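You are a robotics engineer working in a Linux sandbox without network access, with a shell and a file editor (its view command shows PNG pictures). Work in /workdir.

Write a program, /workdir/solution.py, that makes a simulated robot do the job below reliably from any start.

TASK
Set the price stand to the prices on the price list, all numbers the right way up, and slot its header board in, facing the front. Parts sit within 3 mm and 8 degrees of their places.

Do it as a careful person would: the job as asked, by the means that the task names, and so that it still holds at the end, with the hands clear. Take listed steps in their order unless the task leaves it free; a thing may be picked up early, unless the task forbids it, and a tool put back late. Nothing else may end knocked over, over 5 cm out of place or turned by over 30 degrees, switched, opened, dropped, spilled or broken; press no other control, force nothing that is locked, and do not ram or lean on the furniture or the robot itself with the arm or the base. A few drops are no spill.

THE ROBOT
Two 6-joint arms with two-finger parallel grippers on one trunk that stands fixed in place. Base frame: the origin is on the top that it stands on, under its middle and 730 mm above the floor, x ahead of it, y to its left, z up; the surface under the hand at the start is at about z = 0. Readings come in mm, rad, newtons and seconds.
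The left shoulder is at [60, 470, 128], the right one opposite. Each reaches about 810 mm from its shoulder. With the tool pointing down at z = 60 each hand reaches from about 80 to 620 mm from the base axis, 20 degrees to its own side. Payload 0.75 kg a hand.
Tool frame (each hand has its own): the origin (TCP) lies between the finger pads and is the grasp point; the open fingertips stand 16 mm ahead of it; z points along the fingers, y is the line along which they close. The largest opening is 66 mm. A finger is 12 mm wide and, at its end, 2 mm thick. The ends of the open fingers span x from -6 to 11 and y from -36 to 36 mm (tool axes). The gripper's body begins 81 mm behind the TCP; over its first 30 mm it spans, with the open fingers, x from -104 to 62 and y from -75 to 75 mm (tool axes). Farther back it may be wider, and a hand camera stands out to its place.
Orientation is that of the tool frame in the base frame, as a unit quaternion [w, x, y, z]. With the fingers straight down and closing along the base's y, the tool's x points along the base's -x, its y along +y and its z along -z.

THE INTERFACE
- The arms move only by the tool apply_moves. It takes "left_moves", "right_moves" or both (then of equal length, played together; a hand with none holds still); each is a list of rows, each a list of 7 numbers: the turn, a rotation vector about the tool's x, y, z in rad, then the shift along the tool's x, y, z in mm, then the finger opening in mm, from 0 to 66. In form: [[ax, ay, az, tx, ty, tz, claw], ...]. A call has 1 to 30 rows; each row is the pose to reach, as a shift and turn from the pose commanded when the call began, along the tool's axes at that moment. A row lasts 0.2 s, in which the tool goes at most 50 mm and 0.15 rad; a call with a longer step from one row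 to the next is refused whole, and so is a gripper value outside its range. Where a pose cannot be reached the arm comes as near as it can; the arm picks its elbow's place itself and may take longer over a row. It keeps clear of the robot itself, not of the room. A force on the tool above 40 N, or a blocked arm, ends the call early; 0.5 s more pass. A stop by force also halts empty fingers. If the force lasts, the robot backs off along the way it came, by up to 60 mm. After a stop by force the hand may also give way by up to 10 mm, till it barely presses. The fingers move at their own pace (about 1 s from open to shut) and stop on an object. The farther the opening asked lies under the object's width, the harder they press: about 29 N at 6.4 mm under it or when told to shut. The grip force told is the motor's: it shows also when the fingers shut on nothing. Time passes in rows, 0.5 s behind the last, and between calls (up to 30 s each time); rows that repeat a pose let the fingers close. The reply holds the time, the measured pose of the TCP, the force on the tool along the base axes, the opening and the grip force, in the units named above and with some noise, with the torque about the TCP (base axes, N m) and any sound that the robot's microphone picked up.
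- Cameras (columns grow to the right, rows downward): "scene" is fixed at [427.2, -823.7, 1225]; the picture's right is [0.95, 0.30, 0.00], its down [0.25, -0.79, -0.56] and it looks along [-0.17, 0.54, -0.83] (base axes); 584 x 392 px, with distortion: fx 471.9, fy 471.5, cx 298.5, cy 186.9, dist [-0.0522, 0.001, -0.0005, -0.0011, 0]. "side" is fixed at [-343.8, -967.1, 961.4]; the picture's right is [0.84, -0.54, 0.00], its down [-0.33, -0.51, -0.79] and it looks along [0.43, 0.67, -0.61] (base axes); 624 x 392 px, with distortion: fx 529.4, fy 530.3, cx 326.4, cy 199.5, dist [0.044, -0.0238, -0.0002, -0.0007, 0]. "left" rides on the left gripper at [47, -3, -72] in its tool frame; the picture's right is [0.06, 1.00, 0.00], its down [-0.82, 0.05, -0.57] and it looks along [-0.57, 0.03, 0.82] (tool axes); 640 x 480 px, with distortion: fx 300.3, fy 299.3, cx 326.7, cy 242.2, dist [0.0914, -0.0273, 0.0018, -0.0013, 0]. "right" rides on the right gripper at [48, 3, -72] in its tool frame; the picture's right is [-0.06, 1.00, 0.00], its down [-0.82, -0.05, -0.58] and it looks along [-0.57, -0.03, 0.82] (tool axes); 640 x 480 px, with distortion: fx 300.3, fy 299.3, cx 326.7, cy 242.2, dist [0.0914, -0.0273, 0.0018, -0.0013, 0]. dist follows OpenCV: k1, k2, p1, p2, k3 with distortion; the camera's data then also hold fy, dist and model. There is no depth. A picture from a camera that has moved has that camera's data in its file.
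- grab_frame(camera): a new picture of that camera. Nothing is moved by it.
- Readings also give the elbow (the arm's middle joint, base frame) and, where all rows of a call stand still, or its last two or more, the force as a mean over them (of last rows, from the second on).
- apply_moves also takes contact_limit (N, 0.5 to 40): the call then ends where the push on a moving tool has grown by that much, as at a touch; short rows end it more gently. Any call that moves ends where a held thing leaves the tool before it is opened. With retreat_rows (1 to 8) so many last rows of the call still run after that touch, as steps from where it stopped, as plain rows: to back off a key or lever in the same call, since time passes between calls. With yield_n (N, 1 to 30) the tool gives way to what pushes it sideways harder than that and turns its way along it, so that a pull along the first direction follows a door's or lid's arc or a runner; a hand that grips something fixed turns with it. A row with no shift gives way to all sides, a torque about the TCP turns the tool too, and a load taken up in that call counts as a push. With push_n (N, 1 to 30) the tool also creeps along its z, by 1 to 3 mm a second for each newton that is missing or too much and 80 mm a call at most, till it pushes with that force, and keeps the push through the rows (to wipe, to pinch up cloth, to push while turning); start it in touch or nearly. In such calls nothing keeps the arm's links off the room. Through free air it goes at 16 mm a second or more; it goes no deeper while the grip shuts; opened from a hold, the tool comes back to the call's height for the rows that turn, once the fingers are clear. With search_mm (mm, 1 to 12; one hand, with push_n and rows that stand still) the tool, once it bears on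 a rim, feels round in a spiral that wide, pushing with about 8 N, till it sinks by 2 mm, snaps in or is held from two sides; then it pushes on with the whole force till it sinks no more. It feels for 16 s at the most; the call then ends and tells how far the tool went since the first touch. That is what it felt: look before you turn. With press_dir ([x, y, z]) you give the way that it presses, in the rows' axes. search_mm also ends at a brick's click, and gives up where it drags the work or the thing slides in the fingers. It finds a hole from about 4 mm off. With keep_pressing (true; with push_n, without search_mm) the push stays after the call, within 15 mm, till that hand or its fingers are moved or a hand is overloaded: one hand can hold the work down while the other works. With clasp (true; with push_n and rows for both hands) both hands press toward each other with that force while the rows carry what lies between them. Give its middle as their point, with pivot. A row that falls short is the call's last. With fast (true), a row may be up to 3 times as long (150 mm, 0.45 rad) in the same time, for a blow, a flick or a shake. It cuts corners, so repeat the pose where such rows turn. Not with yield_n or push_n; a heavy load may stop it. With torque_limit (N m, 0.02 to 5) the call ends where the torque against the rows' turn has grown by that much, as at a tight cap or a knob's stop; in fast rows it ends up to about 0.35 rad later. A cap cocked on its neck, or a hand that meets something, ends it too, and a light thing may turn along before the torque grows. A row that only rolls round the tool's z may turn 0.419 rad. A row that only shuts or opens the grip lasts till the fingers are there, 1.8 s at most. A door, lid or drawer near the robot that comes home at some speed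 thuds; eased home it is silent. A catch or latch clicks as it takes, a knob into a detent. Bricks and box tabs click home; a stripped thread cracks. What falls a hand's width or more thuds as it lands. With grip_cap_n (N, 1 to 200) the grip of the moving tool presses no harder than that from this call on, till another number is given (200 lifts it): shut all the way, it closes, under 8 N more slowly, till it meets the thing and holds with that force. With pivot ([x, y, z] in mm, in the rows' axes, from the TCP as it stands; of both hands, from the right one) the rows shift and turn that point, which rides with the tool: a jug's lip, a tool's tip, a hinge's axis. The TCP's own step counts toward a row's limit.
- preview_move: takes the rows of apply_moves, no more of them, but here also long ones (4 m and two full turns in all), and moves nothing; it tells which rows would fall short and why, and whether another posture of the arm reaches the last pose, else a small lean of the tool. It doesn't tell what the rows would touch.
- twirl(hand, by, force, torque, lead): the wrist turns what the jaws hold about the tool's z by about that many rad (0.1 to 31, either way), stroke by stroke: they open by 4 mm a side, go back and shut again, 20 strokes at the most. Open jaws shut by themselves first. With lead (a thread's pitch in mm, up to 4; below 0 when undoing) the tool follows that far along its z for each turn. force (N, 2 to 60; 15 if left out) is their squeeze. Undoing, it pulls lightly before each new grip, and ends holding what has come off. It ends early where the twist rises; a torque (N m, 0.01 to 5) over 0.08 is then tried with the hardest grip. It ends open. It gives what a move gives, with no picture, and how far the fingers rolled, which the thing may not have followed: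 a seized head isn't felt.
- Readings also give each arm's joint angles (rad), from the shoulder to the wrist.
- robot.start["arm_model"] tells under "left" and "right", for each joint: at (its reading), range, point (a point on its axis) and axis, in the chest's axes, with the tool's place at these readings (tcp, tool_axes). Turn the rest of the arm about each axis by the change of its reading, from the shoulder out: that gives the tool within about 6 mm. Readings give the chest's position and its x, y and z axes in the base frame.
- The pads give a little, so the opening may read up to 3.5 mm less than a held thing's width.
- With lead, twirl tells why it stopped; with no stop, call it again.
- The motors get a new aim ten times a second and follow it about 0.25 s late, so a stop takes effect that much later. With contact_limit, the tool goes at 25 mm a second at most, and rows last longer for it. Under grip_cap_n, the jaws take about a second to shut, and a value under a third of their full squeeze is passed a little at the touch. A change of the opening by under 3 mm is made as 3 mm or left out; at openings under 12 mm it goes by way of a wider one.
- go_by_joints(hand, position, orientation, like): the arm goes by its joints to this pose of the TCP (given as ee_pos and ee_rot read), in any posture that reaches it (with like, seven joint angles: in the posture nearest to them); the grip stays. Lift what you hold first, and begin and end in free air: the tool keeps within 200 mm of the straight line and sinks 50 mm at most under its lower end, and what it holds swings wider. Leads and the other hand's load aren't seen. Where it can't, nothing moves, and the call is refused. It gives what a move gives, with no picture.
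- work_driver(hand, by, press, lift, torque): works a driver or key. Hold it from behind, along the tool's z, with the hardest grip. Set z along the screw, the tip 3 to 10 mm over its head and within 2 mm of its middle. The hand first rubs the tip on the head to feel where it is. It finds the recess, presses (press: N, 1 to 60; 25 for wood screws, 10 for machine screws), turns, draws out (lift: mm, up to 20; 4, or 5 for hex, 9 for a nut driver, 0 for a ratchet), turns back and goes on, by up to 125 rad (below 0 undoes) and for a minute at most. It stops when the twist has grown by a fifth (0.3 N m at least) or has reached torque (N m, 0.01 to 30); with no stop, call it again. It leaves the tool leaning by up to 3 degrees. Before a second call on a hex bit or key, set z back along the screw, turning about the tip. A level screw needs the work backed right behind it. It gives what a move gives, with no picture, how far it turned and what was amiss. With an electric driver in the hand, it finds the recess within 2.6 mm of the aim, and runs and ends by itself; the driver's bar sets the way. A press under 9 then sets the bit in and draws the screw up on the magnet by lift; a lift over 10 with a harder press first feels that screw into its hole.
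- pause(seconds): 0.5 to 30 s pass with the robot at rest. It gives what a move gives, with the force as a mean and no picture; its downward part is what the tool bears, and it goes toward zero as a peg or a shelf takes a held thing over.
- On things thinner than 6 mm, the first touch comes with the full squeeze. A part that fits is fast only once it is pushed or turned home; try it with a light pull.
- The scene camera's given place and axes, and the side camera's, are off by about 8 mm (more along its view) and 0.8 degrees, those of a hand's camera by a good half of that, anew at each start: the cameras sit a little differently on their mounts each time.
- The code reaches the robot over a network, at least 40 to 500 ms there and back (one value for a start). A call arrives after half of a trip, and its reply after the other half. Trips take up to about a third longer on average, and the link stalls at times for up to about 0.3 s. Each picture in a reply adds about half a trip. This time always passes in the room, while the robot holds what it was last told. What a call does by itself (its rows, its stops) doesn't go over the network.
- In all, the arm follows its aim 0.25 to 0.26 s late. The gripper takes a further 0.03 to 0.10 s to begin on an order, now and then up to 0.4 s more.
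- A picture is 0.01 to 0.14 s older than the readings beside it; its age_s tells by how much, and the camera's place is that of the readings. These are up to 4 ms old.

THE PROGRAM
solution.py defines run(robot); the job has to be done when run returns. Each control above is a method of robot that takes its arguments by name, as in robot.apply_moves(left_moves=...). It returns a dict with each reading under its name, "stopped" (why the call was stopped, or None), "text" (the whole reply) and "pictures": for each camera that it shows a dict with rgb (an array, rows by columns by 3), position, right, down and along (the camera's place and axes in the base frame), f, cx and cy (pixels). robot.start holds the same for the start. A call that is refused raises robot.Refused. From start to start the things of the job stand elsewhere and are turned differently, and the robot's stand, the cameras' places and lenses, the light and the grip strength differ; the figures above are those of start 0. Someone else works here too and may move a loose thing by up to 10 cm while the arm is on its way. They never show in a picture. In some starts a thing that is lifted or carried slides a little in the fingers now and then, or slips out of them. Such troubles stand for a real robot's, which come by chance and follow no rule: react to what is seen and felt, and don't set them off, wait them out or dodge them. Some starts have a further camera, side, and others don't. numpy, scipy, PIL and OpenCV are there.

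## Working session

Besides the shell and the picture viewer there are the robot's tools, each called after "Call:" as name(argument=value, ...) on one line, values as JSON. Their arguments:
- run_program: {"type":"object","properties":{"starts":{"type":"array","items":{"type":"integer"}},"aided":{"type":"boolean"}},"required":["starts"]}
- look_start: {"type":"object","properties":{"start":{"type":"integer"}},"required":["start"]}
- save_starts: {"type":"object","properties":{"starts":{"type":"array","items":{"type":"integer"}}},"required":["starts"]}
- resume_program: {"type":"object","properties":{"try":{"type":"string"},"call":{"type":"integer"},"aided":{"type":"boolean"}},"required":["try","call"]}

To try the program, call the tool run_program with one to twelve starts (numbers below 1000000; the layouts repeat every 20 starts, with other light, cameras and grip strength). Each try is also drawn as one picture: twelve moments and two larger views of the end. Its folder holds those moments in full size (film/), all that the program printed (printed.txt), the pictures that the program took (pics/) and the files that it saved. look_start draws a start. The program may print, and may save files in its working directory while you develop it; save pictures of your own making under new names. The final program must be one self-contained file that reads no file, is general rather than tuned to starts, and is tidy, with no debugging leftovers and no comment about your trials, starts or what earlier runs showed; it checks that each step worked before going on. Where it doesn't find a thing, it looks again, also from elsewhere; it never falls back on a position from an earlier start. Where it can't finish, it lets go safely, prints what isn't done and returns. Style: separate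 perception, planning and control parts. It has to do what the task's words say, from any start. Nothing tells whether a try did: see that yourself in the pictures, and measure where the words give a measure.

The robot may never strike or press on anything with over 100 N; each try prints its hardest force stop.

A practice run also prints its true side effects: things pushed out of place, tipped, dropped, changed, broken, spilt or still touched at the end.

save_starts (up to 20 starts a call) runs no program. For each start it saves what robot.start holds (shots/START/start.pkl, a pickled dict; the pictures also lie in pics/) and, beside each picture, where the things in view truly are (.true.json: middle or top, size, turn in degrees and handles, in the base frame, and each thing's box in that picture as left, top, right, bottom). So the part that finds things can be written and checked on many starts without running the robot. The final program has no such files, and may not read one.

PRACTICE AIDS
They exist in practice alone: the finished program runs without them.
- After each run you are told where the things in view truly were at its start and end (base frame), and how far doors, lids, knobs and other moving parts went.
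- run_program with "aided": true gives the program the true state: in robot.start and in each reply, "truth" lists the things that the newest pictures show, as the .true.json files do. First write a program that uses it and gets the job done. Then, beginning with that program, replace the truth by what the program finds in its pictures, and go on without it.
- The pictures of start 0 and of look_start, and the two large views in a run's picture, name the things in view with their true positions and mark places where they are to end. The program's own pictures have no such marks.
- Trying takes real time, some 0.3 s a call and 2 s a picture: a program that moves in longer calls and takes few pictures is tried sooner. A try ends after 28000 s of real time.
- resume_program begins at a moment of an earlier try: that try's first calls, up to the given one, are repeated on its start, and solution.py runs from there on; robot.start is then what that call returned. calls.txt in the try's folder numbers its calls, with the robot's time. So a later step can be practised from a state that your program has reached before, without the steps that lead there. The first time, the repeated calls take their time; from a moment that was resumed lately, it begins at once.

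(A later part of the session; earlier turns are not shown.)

```bash
cd /workdir && cat parts/60_control.py parts/70_job.py dev/debug.py
```

```text
# ======================================================================
# Control: one arm with its gripper and camera
# ======================================================================

class Hand:
    """Brings the true tool to wanted poses. The soft joints trail their command by their
    sag and by a band of friction, so each is led by that much in the way it has to go."""

    FRICTION = np.array([6.5, 13, 10, 3, 3, 6]) / 1000

    def __init__(self, robot, side):
        self.robot, self.side = robot, side
        self.kinematics = Kinematics(robot.start["arm_model"][side], robot.start["chest position"][2])
        self._read(robot.start)
        self.told_mount = inverse(self.reading) @ View(robot.start["pictures"][side]).told
        self.model = ArmModel(self.kinematics, self.told_mount)
        self.white = np.ones(3, np.float32)
        self.slip = np.eye(4)
        self.ways, self.bias = np.zeros(6), np.zeros(6)
        self.opening, self.load = OPEN, None
        self.aim = self.kinematics.tool(self.angles + self._lead(self.angles))
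        self.aim_is_known = False

    @property
    def tool(self):
        return self.model.tool(self.angles) @ self.slip

    def _read(self, reply):
        w, x, y, z = reply[f"{self.side}_ee_rot"]
        self.reading = pose(Rotation.from_quat([x, y, z, w]).as_matrix(), reply[f"{self.side}_ee_pos"])
        self.angles = self.kinematics.solve(self.reading)
        self.width = reply[f"{self.side}_gripper_width"]
        return reply

    def _lead(self, angles):
        tool, points, axes = self.kinematics.chain(angles)
        levers = (np.cross(points[4] - points, UP) * axes).sum(1)
        return levers * np.array([0, 21 / 550, 9 / 290, 0, 0, 0]) / 1000 + self.ways * self.FRICTION + self.bias

    def restate_aim(self):
        """Rows count from the commanded pose, so that is set outright when it is in doubt."""
        if not self.aim_is_known:
            x, y, z, w = Rotation.from_matrix(self.aim[:3, :3]).as_quat().tolist()
            self._read(self.robot.go_by_joints(hand=self.side, position=self.aim[:3, 3].tolist(),
                                               orientation=[w, x, y, z]))
            self.aim_is_known = True

    def _play(self, aims, **limits):
        """Commands a row of poses; False if the robot stopped on the way."""
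        steps = []
        for one, other in zip([self.aim] + aims, aims):
            distance, angle = apart(one, other)
            count = 1 + int(max(distance / 45, angle / 0.145))
            steps += [between(one, other, (k + 1) / count) for k in range(count)]
        for first in range(0, len(steps), 30):
            part = steps[first:first + 30]
            rows = [[*untwist(inverse(self.aim) @ aim).tolist(), float(self.opening)] for aim in part]
            if self._read(self.robot.apply_moves(**{f"{self.side}_moves": rows}, **limits))["stopped"]:
                self.aim = min([self.aim] + part, key=lambda aim: np.dot(apart(aim, self.reading), (1, 100)))
                self.aim_is_known = False
                return False
            self.aim = part[-1]
        return True

    def follow(self, tools, free=True, **limits):
        """Moves the true tool through some poses and eases it to rest at the last. After a
        move through free air, what the joints still lack corrects their lead."""
        path = [self.angles] + [self.model.angles(tool @ inverse(self.slip)) for tool in tools]
        path[-1:] = [path[-1] + part * (path[-2] - path[-1]) for part in (0.4, 0.12, 0, 0)]
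        aims, turned_at = [], self.angles
        for angles in path[1:]:
            moving = (np.abs(angles - turned_at) > self.DEAD) | ((angles - turned_at) * self.ways > 0)
            self.ways = np.where(moving, np.sign(angles - turned_at), self.ways)
            turned_at = np.where(moving, angles, turned_at)
            aims.append(self.kinematics.tool(angles + self._lead(angles)))
        arrived = self._play(aims, **limits)
        if arrived and free:
            self.bias = np.clip(self.bias + turned_at - self.angles, -0.02, 0.02)
        return arrived

    DEAD = np.array([0.3, 0.5, 0.8, 1.5, 1.5, 2.5]) / 1000

    def settle(self, tool, distance, degrees=0.6):
        """Corrects the tool's pose in free air until it is this close to the wanted one."""
        for _ in range(6):
            if close(self.tool, tool, distance, degrees) or not self.follow([tool]):
                break
        return close(self.tool, tool, 2 * distance, 2 * degrees)

    def shift_by(self, height, step=8.0, **limits):
        """Moves straight up or down."""
        count = math.ceil(abs(height) / step)
        return self.follow([raised(self.tool, height * (k + 1) / count) for k in range(count)], **limits)

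    def set_fingers(self, opening):
        self.opening = opening
        self._play([self.aim] * 4)

    def photograph(self):
        view = View(self.robot.grab_frame(camera=self.side)["pictures"][self.side])
        return view, Shot(self.model, self.kinematics.solve(view.told @ inverse(self.told_mount)))
# ======================================================================
# The job
# ======================================================================

class Stuck(Exception):
    """The job can't go on."""


@dataclass
class Load:
    """What a hand holds: a block's digit or the board, and its pose in the tool frame."""
    kind: object
    in_hand: np.ndarray

    def solids(self, tool):
        return [(solid, tool @ self.in_hand) for solid in ((BOARD.solid, BOARD.tab) if self.kind is BOARD else (BLOCK.solid,))]


class Worker:
    """Both hands, moved one at a time, and what they have seen."""

    def __init__(self, robot):
        self.hands = [Hand(robot, "right"), Hand(robot, "left")]
        self.models = [hand.model for hand in self.hands]
        self.scene = Scene(self.models)
        self.parked = set()

    def hand_of(self, grip):
        return self.hands[self.models.index(grip.model)]

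    def other(self, hand):
        return self.hands[1 - self.hands.index(hand)]

    @staticmethod
    def outward(hand):
        return math.copysign(1, hand.kinematics.shoulder[1])

    def travel(self, hand, tool, opening=None):
        """Goes to a pose in free air along a clear path; False if there is none or the move was stopped."""
        width = hand.width if hand.load else max(hand.width, opening or 0)

        def parts_at(at):
            return hand_solids(at, width) + [(*part, 0.0) for part in (hand.load.solids(at) if hand.load else [])]

        path = plan_path(hand.model, Room(self.scene.solids()), hand.tool, tool, parts_at)
        if path is None:
            return False
        self.parked.discard(hand)
        hand.opening, hand.slip = opening or hand.opening, np.eye(4)
        arrived = hand.follow(path, free=hand.aim_is_known)
        if arrived:
            hand.restate_aim()
        return arrived

    def park(self, hand):
        side = self.outward(hand)
        if hand not in self.parked and self.travel(hand, shift(285, 400 * side, 210) @ downward(-side * math.pi / 2)):
            self.parked.add(hand)

    def go(self, hand, tool, opening=None):
        self.park(self.other(hand))
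        return self.travel(hand, tool, opening)

    def study(self, hand, view, shot):
        view.white = hand.white
        cover_fingers(view, hand.model.mount, hand.width, 4)
        seen = self.scene.take_in(view, shot, hand.load.solids(shot.tool) if hand.load else ())
        hand.slip = twist(shot.slip)
        return seen

    def look(self, hand):
        return self.study(hand, *hand.photograph())

    def look_at(self, target, sight, distance, spot=(0, -0.42, 1)):
        """Takes a picture of a point with the nearer hand that can."""
        room = Room(self.scene.solids())
        for hand in sorted(self.hands, key=lambda hand: math.dist(hand.kinematics.shoulder, target)
                           + 80 * (hand in self.parked)):
            tool = None if hand.load else viewpoint(hand.model, room, hand.tool, target, sight, distance, spot)
            if tool is not None and self.go(hand, tool, OPEN):
                self.look(hand)
                return True
        return False

    def survey(self):
        """Each hand photographs its half of the table and finds its own fingers in the pictures."""
        for hand in self.hands:
            hand.restate_aim()
        for hand in self.hands:
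            side, sights = self.outward(hand), []
            tools = [shift(285, y * side, z) @ downward(-side * math.pi / 2)
                     for y, z in ((400, 210), (290, 210), (180, 210), (80, 230))]
            tools += [shift(270, y * side, 240) @ downward(-0.15 * side, -0.2) for y in (60, 270)]
            for tool in tools:
                if self.go(hand, tool, OPEN):
                    sights.append(hand.photograph())
            views = [view for view, _ in sights]
            fingers = locate_fingers(views, hand.told_mount, hand.width)
            if fingers is None:
                raise Stuck(f"the {hand.side} camera doesn't show its fingers")
            hand.model.mount = inverse(fingers.seen_as)
            for view in views:
                cover_fingers(view, hand.model.mount, hand.width, 4)
            hand.white = colour_cast(views)
            for sight in sights:
                self.study(hand, *sight)
        for shape in (STAND, LIST, BOARD):
            if not self.scene.find(shape):
                raise Stuck(f"the {shape.NAME} isn't to be seen")

    def read_prices(self):
        scene = self.scene
        sheet = scene.list_place @ LIST.SHEET
        targets = [(carry(sheet, (x, 140, 0)), -sheet[:3, 2], 330, (0, 0.15, 1)) for x in (-30, -100, 70)]
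        targets += [(carry(scene.stand, (-71, y, 30)), -UP, 220) for y in (-40, 10)]
        for target in targets:
            if prices := scene.prices():
                return prices
            self.look_at(*target)
        raise Stuck("the prices can't be read")


class BlockSetter:
    """Brings the number blocks into their holes."""

    def __init__(self, worker, prices):
        self.worker, self.scene, self.prices = worker, worker.scene, prices

    def choose(self):
        """The next block, its hole and how to carry it."""
        scene, worker = self.scene, self.worker
        room = Room(scene.solids())
        leaves = {hole: grips(worker.models, room, raised(scene.stand @ STAND.seat(hole), 1.5), BLOCK_HOLDS, LEAVING)
                  for hole in self.prices if hole not in scene.seated}
        options = []
        for thing in scene.blocks:
            holes = [hole for hole in leaves if self.prices[hole] == thing.kind and leaves[hole]]
            if holes:
                takes = grips(worker.models, Room(scene.solids([thing])), thing.place, BLOCK_HOLDS, TAKING)
                options += [(thing, hole, takes, direct_transfer(takes, leaves[hole])) for hole in holes if takes]
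        direct = [(thing, hole, plan) for thing, hole, _, plan in options if plan and plan.cost < 2.6]
        if direct:
            return min(direct, key=lambda option: option[2].take.cost - 0.8 * option[2].leave.cost
                       + (worker.hand_of(option[2].take) in worker.parked))
        for thing, hole, takes, plan in sorted(options, key=lambda option: option[2][0].cost):
            relay = relayed_transfer(Room(scene.solids([thing])), thing.place, takes, leaves[hole])
            if relay or plan:
                return thing, hole, relay or plan
        return None

    def take(self, thing, grip):
        worker, hand = self.worker, self.worker.hand_of(grip)
        if not worker.go(hand, raised(thing.place @ grip.hold.tool, 40), TAKING[0]):
            return False
        if thing not in worker.look(hand):
            thing.present = False
            return False
        place = self.scene.as_last_seen(thing)
        tool = place @ grip.hold.tool
        hand.opening = grip.opening
        hand.settle(raised(tool, 24), 1.5, 1.5)
        hand.follow([raised(tool, height) for height in (18, 12, 6, 0)], free=False, contact_limit=15)
        if not close(hand.tool, tool, 3.5, 3):
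            hand.shift_by(40)
            return False
        hand.set_fingers(0)
        if not 18 < hand.width < 24:
            hand.set_fingers(grip.opening)
            hand.shift_by(40)
            return False
        in_hand = inverse(hand.tool) @ place
        in_hand[1, 3] = inverse(grip.hold.tool)[1, 3]
        hand.load, thing.present = Load(thing.kind, in_hand), False
        return hand.shift_by(25)

    def measure_load(self, hand):
        """Looks at the held block; False if it is gone."""
        self.worker.look(hand)
        view, load = self.scene.sights[-1][0], hand.load
        pad = inverse(load.in_hand) @ shift(PAD_MIDDLE, 0, 12)
        starts = [pad @ twist(np.array([0, angle * DEG, 0, x, 0, z])) @ inverse(pad)
                  for angle, x, z in sorted(grid((0, -20, 20), (0, -5, 5), (0, 5)), key=np.count_nonzero)]
        fit = BLOCK.track(view, load.kind, inverse(hand.model.mount) @ load.in_hand,
                          adjoint(pad) @ spread((2, 15, 2), (5, 0.7, 5)) @ adjoint(pad).T, starts)
        if fit:
            load.in_hand = hand.model.mount @ fit.seen_as
        return fit is not None

    def let_go(self, hand, opening):
        hand.set_fingers(opening)
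        hand.load = None
        hand.shift_by(45)

    def insert(self, hole, grip):
        worker, scene, hand = self.worker, self.scene, self.worker.hand_of(grip)
        digit = hand.load.kind
        for _ in range(4):
            above = raised(scene.stand @ STAND.mouth(*hole), 30)
            if not (worker.go(hand, above @ inverse(hand.load.in_hand)) and self.measure_load(hand)):
                raise Stuck("lost the block")
            stand = scene.as_last_seen(scene.fixtures[STAND])
            if stand is None:
                raise Stuck("lost the stand")
            tool = stand @ STAND.mouth(*hole) @ inverse(hand.load.in_hand)
            hand.follow([raised(tool, height) for height in (20, 12, 6)])
            hand.settle(raised(tool, 4), 0.4)
            hand.follow([raised(tool, height) for height in (1, -2, -4)], free=False)
            if hand.tool[2, 3] < tool[2, 3] - 2:
                hand.follow([raised(tool, height) for height in (-7, -9)], free=False)
                if hand.tool[2, 3] < tool[2, 3] - 6:
                    break
            hand.shift_by(25)
        else:
            raise Stuck("a block doesn't go in")
        self.let_go(hand, grip.opening)
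        scene.seated[hole] = digit
        worker.look(hand)
        if not scene.block_in_hole(hole, digit):
            print("not verified", hole)

    def set_down(self, place, grip):
        worker, hand = self.worker, self.worker.hand_of(grip)
        if not (worker.go(hand, raised(place, 40) @ inverse(hand.load.in_hand)) and self.measure_load(hand)):
            raise Stuck("lost the block")
        tool = place @ inverse(hand.load.in_hand)
        hand.follow([raised(tool, height) for height in (28, 16, 7)])
        hand.follow([raised(tool, height) for height in (3, 0)], free=False)
        self.let_go(hand, grip.opening)
        worker.look(hand)

    def run(self):
        for _ in range(40):
            if len(self.scene.seated) == len(self.prices):
                return
            choice = self.choose()
            if choice is None:
                raise Stuck("no block")
            thing, hole, plan = choice
            if self.take(thing, plan.take):
                if plan.via is None:
                    self.insert(hole, plan.leave)
                else:
                    self.set_down(plan.via, plan.leave)


def run(robot):
    worker = Worker(robot)
    try:
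        worker.survey()
        BlockSetter(worker, worker.read_prices()).run()
    except Stuck as reason:
        print("Not done:", reason)
    for hand in worker.hands:
        worker.park(hand)


# ---- development logging ----
import pickle as _pk, time as _time, traceback as _tb
_F=open('log.txt','w'); _CALLS=[]; _DEPTH=[0]; _STATE={'pic':0,'call':0,'t':0}; _VIEWS=[]; _MOVES=[]
def _fmt(a):
    if isinstance(a,np.ndarray) and a.shape==(4,4): return f'P({a[0,3]:.1f},{a[1,3]:.1f},{a[2,3]:.1f} yaw{math.atan2(a[1,0],a[0,0])/DEG:.1f} tilt{tilt_of(a)/DEG:.1f})'
    if isinstance(a,np.ndarray): return str(np.round(a,1).tolist())
    if isinstance(a,(float,np.floating)): return f'{a:.2f}'
    if isinstance(a,Thing): return f'<{_fmt(a.kind)} {_fmt(a.place)}>'
    if isinstance(a,Shape): return a.NAME
    if isinstance(a,Hand): return a.side
    if isinstance(a,Grip): return f'G({"L" if a.model.kinematics.shoulder[1]>0 else "R"} {_fmt(a.hold.tool)} o{a.opening} c{a.cost:.2f})'
    if isinstance(a,Transfer): return f'T({_fmt(a.take)} o{a.leave.opening} c{a.cost:.2f} via {_fmt(a.via)})'
    if isinstance(a,Fit): return f'Fit({len(a.agreeing)}/{len(a.visible)} {_fmt(a.seen_as)})'
    if isinstance(a,(list,tuple)): return '['+' '.join(_fmt(x) for x in a[:8])+']'
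    if isinstance(a,(int,str,bool,dict,type(None),np.bool_,np.integer)): return str(a)
    return type(a).__name__
def log(*a):
    _F.write(f"{_STATE['call']:3d} {_STATE['t']:6.1f} "+'  '*_DEPTH[0]+' '.join(_fmt(x) for x in a)+'\n'); _F.flush()
def _trace(cls,*names,after=None,enter=True):
    for name in names:
        if not hasattr(cls,name): continue
        def make(f,name):
            def g(self,*a,**k):
                if enter: log('>',name,*a)
                _DEPTH[0]+=1; t=_time.process_time()
                try: r=f(self,*a,**k)
                finally: _DEPTH[0]-=1
                t=_time.process_time()-t
                log('<',name,*([] if enter else a),'=',r,*(after(self,*a) if after else []),f'cpu{t:.1f}' if t>1 else ''); return r
            return g
        setattr(cls,name,make(getattr(cls,name),name))
class _Robot:
    def __init__(s,r): s._r=r; s.start=r.start; s.Refused=r.Refused
    def __getattr__(s,n):
        def f(**k):
            r=getattr(s._r,n)(**k); _STATE['call']+=1; _STATE['t']=r.get('time_s',_STATE['t'])
            if r.get('stopped'): log('STOPPED',n,r['stopped'])
            for l in r['text'].split('\n'):
                if 'sound' in l.lower() or 'heard' in l.lower(): log('SOUND',l)
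            if n=='grab_frame': _STATE['last']=r
            _CALLS.append((n,k,{a:b for a,b in r.items() if a!='pictures'})); return r
        return f
_follow=Hand.follow
def _follow2(self,tools,free=True,**k):
    q0=self.angles; b0=self.bias; r=_follow(self,tools,free,**k); want=self.model.angles(tools[-1]@inverse(self.slip))
    _MOVES.append(dict(side=self.side,q0=q0,q=self.angles,want=want,cmd=self.kinematics.solve(self.aim),ways=self.ways,free=free and r,n=len(tools),bias=b0,call=_STATE['call'],load=self.load is not None))
    log('. follow',self.side[0],len(tools),tools[-1],'err',(self.tool-tools[-1])[:3,3],apart(self.tool,tools[-1])[1]/DEG,'dq',(self.angles-want)*1e3,'F',np.array(_CALLS[-1][2][self.side+'_force']),'w',float(self.width)); return r
Hand.follow=_follow2
_photo=Hand.photograph
def _photo2(self):
    v,s=_photo(self); r=_STATE['last']; p=dict(r['pictures'][self.side]); p['rgb']=cv2.imencode('.png',np.asarray(p['rgb'])[...,::-1],[cv2.IMWRITE_PNG_COMPRESSION,1])[1]
    _VIEWS.append(dict(pic=p,side=self.side,width=self.width,truth=r.get('truth'),shot=s,hand=self,load=self.load and (_fmt(self.load.kind),self.load.in_hand),call=_STATE['call'])); log('PIC',len(_VIEWS)-1,self.side); return v,s
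Hand.photograph=_photo2
_study=Worker.study
def _study2(self,hand,view,shot):
    r=_study(self,hand,view,shot)
    for d in _VIEWS:
        if d['shot'] is shot: d.update(things=[(_fmt(t.kind),t.place) for t in self.scene.world.things if t.present],seated=dict(self.scene.seated),then=shot.camera,list_place=self.scene.list_place,holder=self.scene.holder_place)
    log('  sees',' '.join(_fmt(t.kind) for t,_,_ in shot.sightings),'slip',shot.slip[:3]/DEG,shot.slip[3:]); return r
Worker.study=_study2
_trace(Worker,'survey','read_prices','look_at','search','park_both')
_trace(Scene,'find','map_anew','block_in_hole',enter=False)
_trace(BlockSetter,'choose',enter=False)
_trace(BlockSetter,'take','insert','set_down')
_trace(BlockSetter,'measure_load',after=lambda s,h:[h.load and h.load.in_hand],enter=False)
_trace(BlockShape,'track',enter=False) if 0 else None
_track=BlockShape.track
def _track2(self,view,digit,guess,*a,**k):
    f=_track(self,view,digit,guess,*a,**k); log('  block track',digit,f,*([untwist(inverse(guess)@f.seen_as)/np.repeat([DEG,1],3),self.read(view,f.seen_as)[digit]] if f and digit is not None else [])); return f
BlockShape.track=_track2
_run=run
def run(robot):
    try: _run(_Robot(robot))
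    except Exception: log(_tb.format_exc()); print(_tb.format_exc()[-600:])
    finally:
        for d in _VIEWS:
            s=d.pop('shot'); h=d.pop('hand'); d.update(camera=s.camera,tool=s.tool,mount=s.model.mount,white=h.white,angles=s.angles,errors=s.model.errors)
        _pk.dump(dict(views=_VIEWS,start={k:v for k,v in robot.start.items() if k!='pictures'}),open('views.pkl','wb')); _pk.dump(dict(calls=_CALLS,moves=_MOVES),open('calls.pkl','wb'))
        log('END cpu',_time.process_time())
```

```bash
cd /workdir && cat parts/20_pictures.py parts/25_hand.py parts/30_stand.py
```

```text
# ======================================================================
# Perception: pictures, and fitting a model's edges to them
# ======================================================================

RED, GREEN, BLUE = np.eye(3)
WOOD_SHADE = np.array([1.2, 0.8, 0.0])


class View:
    """One picture and its lens."""

    def __init__(self, picture):
        self.rgb = np.asarray(picture["rgb"], np.float32)
        self.focal = np.array([picture["f"], picture.get("fy", picture["f"])])
        self.centre = np.array([picture["cx"], picture["cy"]])
        self.distortion = np.array(picture.get("dist", np.zeros(5)), float)
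        axes = np.column_stack([picture["right"], picture["down"], picture["along"]])
        self.told = pose(nearest_rotation(axes), picture["position"])
        self.camera = self.told
        self.covered = np.zeros(self.rgb.shape[:2], np.uint8)
        self.white = np.ones(3, np.float32)

    @cached_property
    def smooth(self):
        return cv2.GaussianBlur(self.rgb, (0, 0), 0.7)

    def _tint(self, one, other):
        balanced = cv2.GaussianBlur(self.rgb / self.white, (0, 0), 1.2)
        return (balanced[..., one] - balanced[..., other]) / (balanced[..., one] + balanced[..., other] + 8)

    @cached_property
    def redness(self):
        return self._tint(0, 1)

    @cached_property
    def woodness(self):
        """Per pixel, from 0 for grey, cream or black to 1 for brown."""
        return np.clip((self.redness - 0.04) / 0.06, 0, 1)

    @cached_property
    def creaminess(self):
        """Per pixel, from 0 for grey, brown or black to 1 for cream."""
        lit = self.smooth[..., 1] > 0.3 * np.percentile(self.smooth[::4, ::4, 1], 85)
        return np.clip((self._tint(1, 2) - 0.015) / 0.02, 0, 1) * (1 - self.woodness) * lit

    def project(self, points):
        """Pixels of points that are given in the camera's frame."""
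        flat = np.clip(points[..., :2] / np.maximum(points[..., 2:], 1e-3), -50, 50)
        x, y = flat[..., 0], flat[..., 1]
        k1, k2, p1, p2, _ = self.distortion
        square = np.minimum(x * x + y * y, 2.0)
        scale = 1 + k1 * square + k2 * square ** 2
        return np.stack([x * scale + 2 * p1 * x * y + p2 * (square + 2 * x * x),
                         y * scale + 2 * p2 * x * y + p1 * (square + 2 * y * y)], -1) * self.focal + self.centre

    def pixels(self, points):
        """Pixels of points that are given in the base frame."""
        return self.project(carry(inverse(self.camera), points))

    def rays(self, pixels):
        """Lines of sight in the camera's frame, scaled to depth 1."""
        matrix = np.array([[self.focal[0], 0, self.centre[0]], [0, self.focal[1], self.centre[1]], [0, 0, 1]])
        flat = cv2.undistortPoints(np.array(pixels, float).reshape(-1, 1, 2), matrix, self.distortion)[:, 0]
        return np.column_stack([flat, np.ones(len(flat))])

    def at_height(self, pixels, height):
        """Where lines of sight meet a level plane."""
        ways, eye = self.rays(pixels) @ self.camera[:3, :3].T, self.camera[:3, 3]
        return eye + ways * ((height - eye[2]) / np.minimum(ways[:, 2:], -1e-3))

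    def shows(self, pixels, margin=2):
        height, width = self.covered.shape
        u, v = pixels[..., 0], pixels[..., 1]
        inside = (u >= margin) & (u <= width - 1 - margin) & (v >= margin + 1) & (v <= height - 1 - margin)
        return inside & (self.covered[np.clip(v, 0, height - 1).astype(int), np.clip(u, 0, width - 1).astype(int)] == 0)


def colour_cast(views):
    """A camera's colour of grey, which is what most of its pictures show."""
    colours = np.vstack([view.smooth[::8, ::8][view.covered[::8, ::8] == 0] for view in views])
    colours = colours[colours[:, 1] > 0.8 * np.median(colours[:, 1])]
    return np.median(colours / colours[:, 1:2], 0)


def sample(image, pixels):
    """The image's values at any array of pixel positions."""
    flat = np.asarray(pixels, np.float32).reshape(-1, 2)
    count = len(flat)
    padded = np.zeros((count // 1024 + 1, 1024, 2), np.float32)
    padded.reshape(-1, 2)[:count] = flat
    values = cv2.remap(image, padded, None, cv2.INTER_LINEAR, borderMode=cv2.BORDER_REPLICATE)
    return values.reshape((-1,) + image.shape[2:])[:count].reshape(pixels.shape[:-1] + image.shape[2:])


def disc(size):
    return cv2.getStructuringElement(cv2.MORPH_ELLIPSE, (size, size))


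def standardised(values):
    """Rows with zero mean and unit length, so that dot products are correlations."""
    return unit(values - values.mean(-1, keepdims=True))


PRINTED, OUTLINE, CREASE, STROKE = range(4)


class Edges:
    """Points along a model's edges.

    PRINTED edges and bright STROKEs lie in one face. An OUTLINE counts where just one
    of its two faces is seen, a CREASE where both are. `colour` weighs red, green and
    blue into a value that rises toward `rising`, or either way where that is zero.
    """

    def __init__(self, lines):
        rows = []
        for group, (start, end, count, kind, rising, colour, faces) in enumerate(lines):
            start, end = np.array(start, float), np.array(end, float)
            for part in (np.arange(count) + 1) / (count + 1):
                rows.append((start + part * (end - start), unit(end - start), kind, rising, colour,
                             faces[0], faces[-1], group))
        (self.points, self.along, self.kind, self.rising, self.colour,
         self.face, self.other_face, self.group) = (np.array(column) for column in zip(*rows))

    def facing(self, eye):
        sight = unit(eye - self.points)
        one, other = (sight * self.face).sum(1), (sight * self.other_face).sum(1)
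        least, most = np.minimum(one, other), np.maximum(one, other)
        return np.where(self.kind == OUTLINE, (least < 0) & (most > 0.08), least > 0.15)


def rectangle(corner, first, second, spacing, inward, colour):
    """The four PRINTED lines of a rectangle whose normal is first x second."""
    corner, first, second = (np.array(v, float) for v in (corner, first, second))
    normal = unit(np.cross(first, second))
    sides = [(corner, first, second), (corner + second, first, -second),
             (corner, second, first), (corner + first, second, -first)]
    return [(start, start + run, max(1, round(norm(run) / spacing)), PRINTED, inward * unit(across), colour, [normal])
            for start, run, across in sides]


@dataclass
class Matches:
    """For each edge point in view, the strongest edges of the picture across it."""
    index: np.ndarray
    pixels: np.ndarray
    normals: np.ndarray
    offsets: np.ndarray
    strengths: np.ndarray


def match_edges(view, edges, seen_as, reach, screens=()):
    """Searches `reach` pixels across the edges of a model that lies at `seen_as` in the
    camera's frame. Screens are (solid, its pose in the model's frame, margin)."""
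    eye = inverse(seen_as)[:3, 3]
    points = carry(seen_as, edges.points)
    pixels = view.project(points)
    usable = edges.facing(eye) & (points[:, 2] > 20) & view.shows(pixels, 3)
    for solid, place, margin in screens:
        local = inverse(place)
        usable[usable] = ~solid.hides(carry(local, edges.points[usable]), carry(local, eye), margin)
    index = np.flatnonzero(usable)
    points, pixels = points[index], pixels[index]
    along = unit(view.project(points + 0.1 * edges.along[index] @ seen_as[:3, :3].T) - pixels)
    normals = np.column_stack([-along[:, 1], along[:, 0]])
    side = (normals * (view.project(points + 0.1 * edges.rising[index] @ seen_as[:3, :3].T) - pixels)).sum(1)
    normals[side < 0] *= -1

    steps = np.arange(-reach - 3.5, reach + 3.6, 0.5)
    patch = (pixels[:, None, None] + steps[:, None, None] * normals[:, None, None]
             + np.array([-1.5, 0, 1.5])[:, None] * along[:, None, None])
    profile = (sample(view.smooth, patch).mean(2) * edges.colour[index, None]).sum(-1)
    slope = profile[:, 8:-4] - profile[:, 4:-8]
    ridge = profile[:, 6:-6] - (profile[:, 12:] + profile[:, :-12]) / 2 - np.abs(profile[:, 12:] - profile[:, :-12]) / 2
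    signed = edges.rising[index].any(1)[:, None]
    response = np.where((edges.kind[index] == STROKE)[:, None], ridge, np.where(signed, slope, np.abs(slope)))

    before, at, after = response[:, :-2], response[:, 1:-1], response[:, 2:]
    free = view.shows(patch[:, 7:-7, 1], 1)
    strengths = np.where((at >= before) & (at > after) & (at > 2.5) & free, at, 0)
    offsets = steps[7:-7] + 0.25 * (before - after) / np.minimum(before - 2 * at + after, -1e-3)
    best = np.argsort(-strengths, 1)[:, :3]
    return Matches(index, pixels, normals, np.take_along_axis(offsets, best, 1), np.take_along_axis(strengths, best, 1))


def pixel_slopes(view, seen_as, points):
    """Pixels of model points, and how they move with a twist of the model in its own frame."""
    moves = np.concatenate([np.cross(np.eye(3), points[:, None]) * 1e-4,
                            np.broadcast_to(np.eye(3) * 1e-2, (len(points), 3, 3))], 1)
    pixels = view.project(carry(seen_as, points))
    moved = view.project(carry(seen_as, points[:, None] + moves))
    return pixels, (moved - pixels[:, None]) / np.repeat([1e-4, 1e-2], 3)[:, None]


@dataclass
class Fit:
    """A model's pose in a camera's frame, with the information matrix of a twist of it."""
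    seen_as: np.ndarray
    information: np.ndarray
    visible: np.ndarray
    agreeing: np.ndarray

    @property
    def share(self):
        return len(self.agreeing) / max(len(self.visible), 1)


def fit_edges(view, edges, guess, doubt, reaches, screens=(), start=None):
    """Refines the pose `guess`, of covariance `doubt`, with ever shorter searches."""
    seen_as, stiffness = guess if start is None else start, np.linalg.inv(doubt)
    for reach in reaches:
        found = match_edges(view, edges, seen_as, reach, screens)
        if len(found.index) < 6:
            return Fit(seen_as, np.zeros((6, 6)), found.index, found.index[:0])
        rows = np.arange(len(found.index))
        trust = np.minimum(found.strengths / 12, 1) * found.strengths / np.maximum(found.strengths[:, :1], 1e-6)
        for scale in np.maximum(reach * np.array([0.6, 0.4, 0.25, 0.15]), 0.6):
            pixels, slopes = pixel_slopes(view, seen_as, edges.points[found.index])
            slopes = (slopes * found.normals[:, None]).sum(-1)
            misses = found.offsets - ((pixels - found.pixels) * found.normals).sum(1)[:, None]
            weights = trust / (1 + (misses / (1.5 * scale)) ** 2) ** 2
            choice = weights.argmax(1)
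            miss, weight = misses[rows, choice], weights[rows, choice] / scale ** 2
            information = slopes.T @ (slopes * weight[:, None])
            pull = slopes.T @ (weight * miss) + stiffness @ untwist(inverse(seen_as) @ guess)
            seen_as = seen_as @ twist(np.linalg.solve(information + stiffness, pull))
    return Fit(seen_as, information, found.index, found.index[(np.abs(miss) < 1.2) & (trust[rows, choice] > 0.15)])


def doubt_of(seen_as, camera_doubt):
    """The covariance that a camera's own doubt gives to the pose of a thing it sees."""
    transfer = adjoint(inverse(seen_as))
    return transfer @ camera_doubt @ transfer.T


def gather(views, images, points, normal):
    """The images' mean at points of a surface, each view weighed by how finely it shows them."""
    total, weights = 0.0, 0.0
    for view, image in zip(views, images):
        seen = carry(inverse(view.camera), points)
        pixels = view.project(seen)
        fineness = np.maximum((view.camera[:3, 3] - points) @ normal, 0) * 9e4 / np.maximum(seen[..., 2], 60) ** 3
        weight = fineness * (view.shows(pixels) & (seen[..., 2] > 40))
        total, weights = total + weight * sample(image, pixels), weights + weight
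    return (total / (weights + 0.02)).astype(np.float32)


class Shape:
    """A large thing of known shape that stands level on the table. Its `probes` are points
    at which its `evidence` counts for or against it."""

    screens = ()
    FACE, REST_HEIGHT = UP, 0.0

    def track(self, view, place, doubt, reaches, screens=()):
        """Fits the thing near where it is thought to be; None if it isn't there."""
        guess = inverse(view.camera) @ place
        screens = [(solid, inverse(place) @ where, margin) for solid, where, margin in screens]
        fit = fit_edges(view, self.edges, guess, doubt, reaches, [*self.screens, *screens])
        return fit if self.proves(fit) else None

    def candidates(self, views, count):
        """The poses at which the probes gather the most evidence."""
        cell = 4.0
        border = math.ceil(norm(self.probes[:, :2], axis=1).max() / cell)
        xs, ys = np.arange(60, 720, cell), np.arange(-560, 560, cell)
        wide = [axis[0] + cell * (np.arange(len(axis) + 2 * border) - border) for axis in (xs, ys)]
        images = [self.evidence(view) for view in views]
        maps = {height: cv2.blur(gather(views, images, grid(*wide, [height + self.REST_HEIGHT]), self.FACE)
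                                 .reshape(len(wide[0]), -1), (3, 3)) for height in set(self.probes[:, 2])}
        peaks = []
        for yaw in np.arange(0, 360, 4) * DEG:
            cells = np.round(carry(flat_pose(0, 0, yaw), self.probes)[:, :2] / cell).astype(int) + border
            score = np.zeros((len(xs), len(ys)), np.float32)
            for (i, j), height, weight in zip(cells, self.probes[:, 2], self.probe_weights):
                cv2.scaleAdd(maps[height][i:i + len(xs), j:j + len(ys)], float(weight), score, score)
            i, j = np.unravel_index(score.argmax(), score.shape)
            peaks.append((score[i, j], xs[i], ys[j], yaw, self.REST_HEIGHT))
        chosen = []
        for score, *peak in sorted(peaks, reverse=True):
            if score > 0 and not any(close(flat_pose(*peak), other, 30, 10) for other in chosen):
                chosen.append(flat_pose(*peak))
        return chosen[:count]
# ======================================================================
# Perception: the fingers in their own camera
# ======================================================================

TIP_REACH = 16.0
PAD_MIDDLE = 2.4


def finger_outline(side, opening):
    """A finger as its camera sees it, in the tool frame: up its inner edge, across its tip,
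    down its outer edge and out along its root."""
    return np.array([(-24.2, 6.1, -44), (-2.55, 0, TIP_REACH), (7.3, 0, TIP_REACH), (7.3, 2.15, TIP_REACH),
                     (16.5, 21.4, -29), (17.5, 90, -31)]) * (1, side, 1) + (0, side * opening / 2, 0)


def cover_fingers(view, mount, opening, margin):
    """Marks the pixels that the fingers hide; `mount` is the camera's pose in the tool frame."""
    mask = np.zeros_like(view.covered)
    for side in (-1, 1):
        pixels = view.project(carry(inverse(mount), finger_outline(side, opening)))
        ends = [(pixels[-1, 0], 2000), pixels[0] + 8 * (pixels[0] - pixels[1])]
        cv2.fillPoly(mask, [np.vstack([pixels, ends]).round().astype(np.int32)], 1)
    view.covered = cv2.dilate(mask, disc(2 * margin + 1))


def locate_fingers(views, told_mount, opening):
    """The camera's true pose in the tool frame, from what stays dark in all its pictures."""
    brightest = np.max([np.minimum(view.smooth.max(2), 110) for view in views], 0)
    still = copy.copy(views[0])
    still.smooth, still.covered = np.dstack([brightest] * 3), np.zeros_like(still.covered)
    lines = []
    for side in (-1, 1):
        root, heel, toe, rim, knee, _ = finger_outline(side, opening)
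        lines += [(heel, toe, 8, PRINTED, (0, -side, 0), GREEN, [-UP]),
                  (rim, (rim + 2 * knee) / 3, 14, PRINTED, (1, 0, 0), GREEN, [-UP]),
                  (heel, (heel + 2 * root) / 3, 14, PRINTED, (0, -side, 0), GREEN, [-UP])]
    edges, guess = Edges(lines), inverse(told_mount)
    fit = max((fit_edges(still, edges, guess, spread(0.5, 6), (20, 12, 6, 3, 2), start=guess @ shift(*offset))
               for offset in grid((-6, 0, 6), (-6, 0, 6), (-4, 4))), key=lambda fit: len(fit.agreeing))
    return fit if fit.share > 0.75 else None
# ======================================================================
# Perception: the price stand
# ======================================================================

class Stand(Shape):
    """The stand's shape. Its frame lies on the table, x along the rows and y to the back.
    Rows count from the front, columns from the units' hole."""

    NAME = "price stand"
    HALF_WIDTH, HALF_DEPTH, ROW_DEPTH, ROWS, COLUMNS = 108.0, 109.0, 48.0, 4, 4
    HEIGHTS = (16.6, 25.95, 35.3, 44.65, 56.0)
    HOLE, HOLE_DEPTH = 23.2, 10.0
    LABEL = (60.0, 24.0)
    SLOT, SLOT_DEPTH = (121.0, 6.0), 10.0
    SLOT_MOUTH = shift(0, 96, 56)
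    SLOT_SEAT = raised(SLOT_MOUTH, -SLOT_DEPTH)

    def __init__(self):
        self.fronts = [row * self.ROW_DEPTH - self.HALF_DEPTH for row in range(self.ROWS + 1)]
        self.steps = [Solid.box((-self.HALF_WIDTH, front, 0), (self.HALF_WIDTH, self.HALF_DEPTH, height))
                      for front, height in zip(self.fronts, self.HEIGHTS)]
        self.screens = [(step, np.eye(4), -0.3) for step in self.steps]
        self.edges = Edges(self._outline() + self._markings())
        self.probes, self.probe_weights = self._probes()

    def mouth(self, row, column):
        """The middle of a hole's rim."""
        return shift(70 - 31 * column, self.fronts[row] + 24, self.HEIGHTS[row])

    def seat(self, hole):
        return raised(self.mouth(*hole), -self.HOLE_DEPTH)

    def label(self, row):
        return shift(-71.5, self.fronts[row] + 20, self.HEIGHTS[row] + 0.2)

    def _outline(self):
        w, d, none = self.HALF_WIDTH, self.HALF_DEPTH, np.zeros(3)
        ridges = [((-w, -d, 0), (w, -d, 0), (0, -1, 0), -UP), ((-w, d, 0), (w, d, 0), (0, 1, 0), -UP),
                  ((-w, d, self.HEIGHTS[-1]), (w, d, self.HEIGHTS[-1]), (0, 1, 0), UP),
                  ((-w, -d, self.HEIGHTS[0]), (w, -d, self.HEIGHTS[0]), (0, -1, 0), UP)]
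        for side in (-1, 1):
            ridges.append(((side * w, -d, 0), (side * w, d, 0), (side, 0, 0), -UP))
            for front, back, height in zip(self.fronts, self.fronts[1:] + [d], self.HEIGHTS):
                ridges.append(((side * w, front, height), (side * w, back, height), (side, 0, 0), UP))
        return [(a, b, round(math.dist(a, b) / 8), OUTLINE, none + one + other, BLUE, [none + one, other])
                for a, b, one, other in ridges]

    def _markings(self):
        def patch(middle, size, spacing, inward, colour):
            return rectangle(middle[:3, 3] - (size[0] / 2, size[1] / 2, 0), (size[0], 0, 0), (0, size[1], 0),
                             spacing, inward, colour)

        lines = patch(self.SLOT_MOUTH, self.SLOT, 7, -1, WOOD_SHADE)
        yen = [(88.9, 15, 88.9, 28.5, 4), (101.1, 15, 101.1, 28.5, 4), (95, 22, 95, 28.5, 1),
               (88.9, 28.5, 101.1, 28.5, 4), (88.9, 22, 101.1, 22, 4)]
        for row, (front, height) in enumerate(zip(self.fronts[:-1], self.HEIGHTS)):
            lines += patch(self.label(row), self.LABEL, 5, 1, GREEN)
            for column in range(self.COLUMNS - 1):
                lines += patch(self.mouth(row, column), (self.HOLE, self.HOLE), 5, -1, WOOD_SHADE)
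            lines += [((x0, front + y0, height + 0.2), (x1, front + y1, height + 0.2), count, STROKE,
                       np.zeros(3), GREEN, [UP]) for x0, y0, x1, y1, count in yen]
        return lines

    def _probes(self):
        wood, paper = [grid(np.linspace(-98, 98, 9), [98], [self.HEIGHTS[-1]])], []
        for front, height in zip(self.fronts[:-1], self.HEIGHTS):
            wood += [grid([-32, 0, 35, 70], [front + 20], [height]),
                     grid(np.linspace(-98, 98, 6), [front + 2, front + 38], [height])]
            paper.append(grid([-95, -71, -48], [front + 14, front + 26], [height]))
        wood, paper = np.vstack(wood), np.vstack(paper)
        return np.vstack([wood, paper]), np.repeat([1.0, -1.5], [len(wood), len(paper)])

    def evidence(self, view):
        return view.woodness - 0.5

    def proves(self, fit):
        marks = np.isin(self.edges.kind, (PRINTED, STROKE))
        return (marks[fit.agreeing].sum() >= max(20, 0.6 * marks[fit.visible].sum())
                and fit.share > 0.65 and len(fit.agreeing) >= 35)


STAND = Stand()
```

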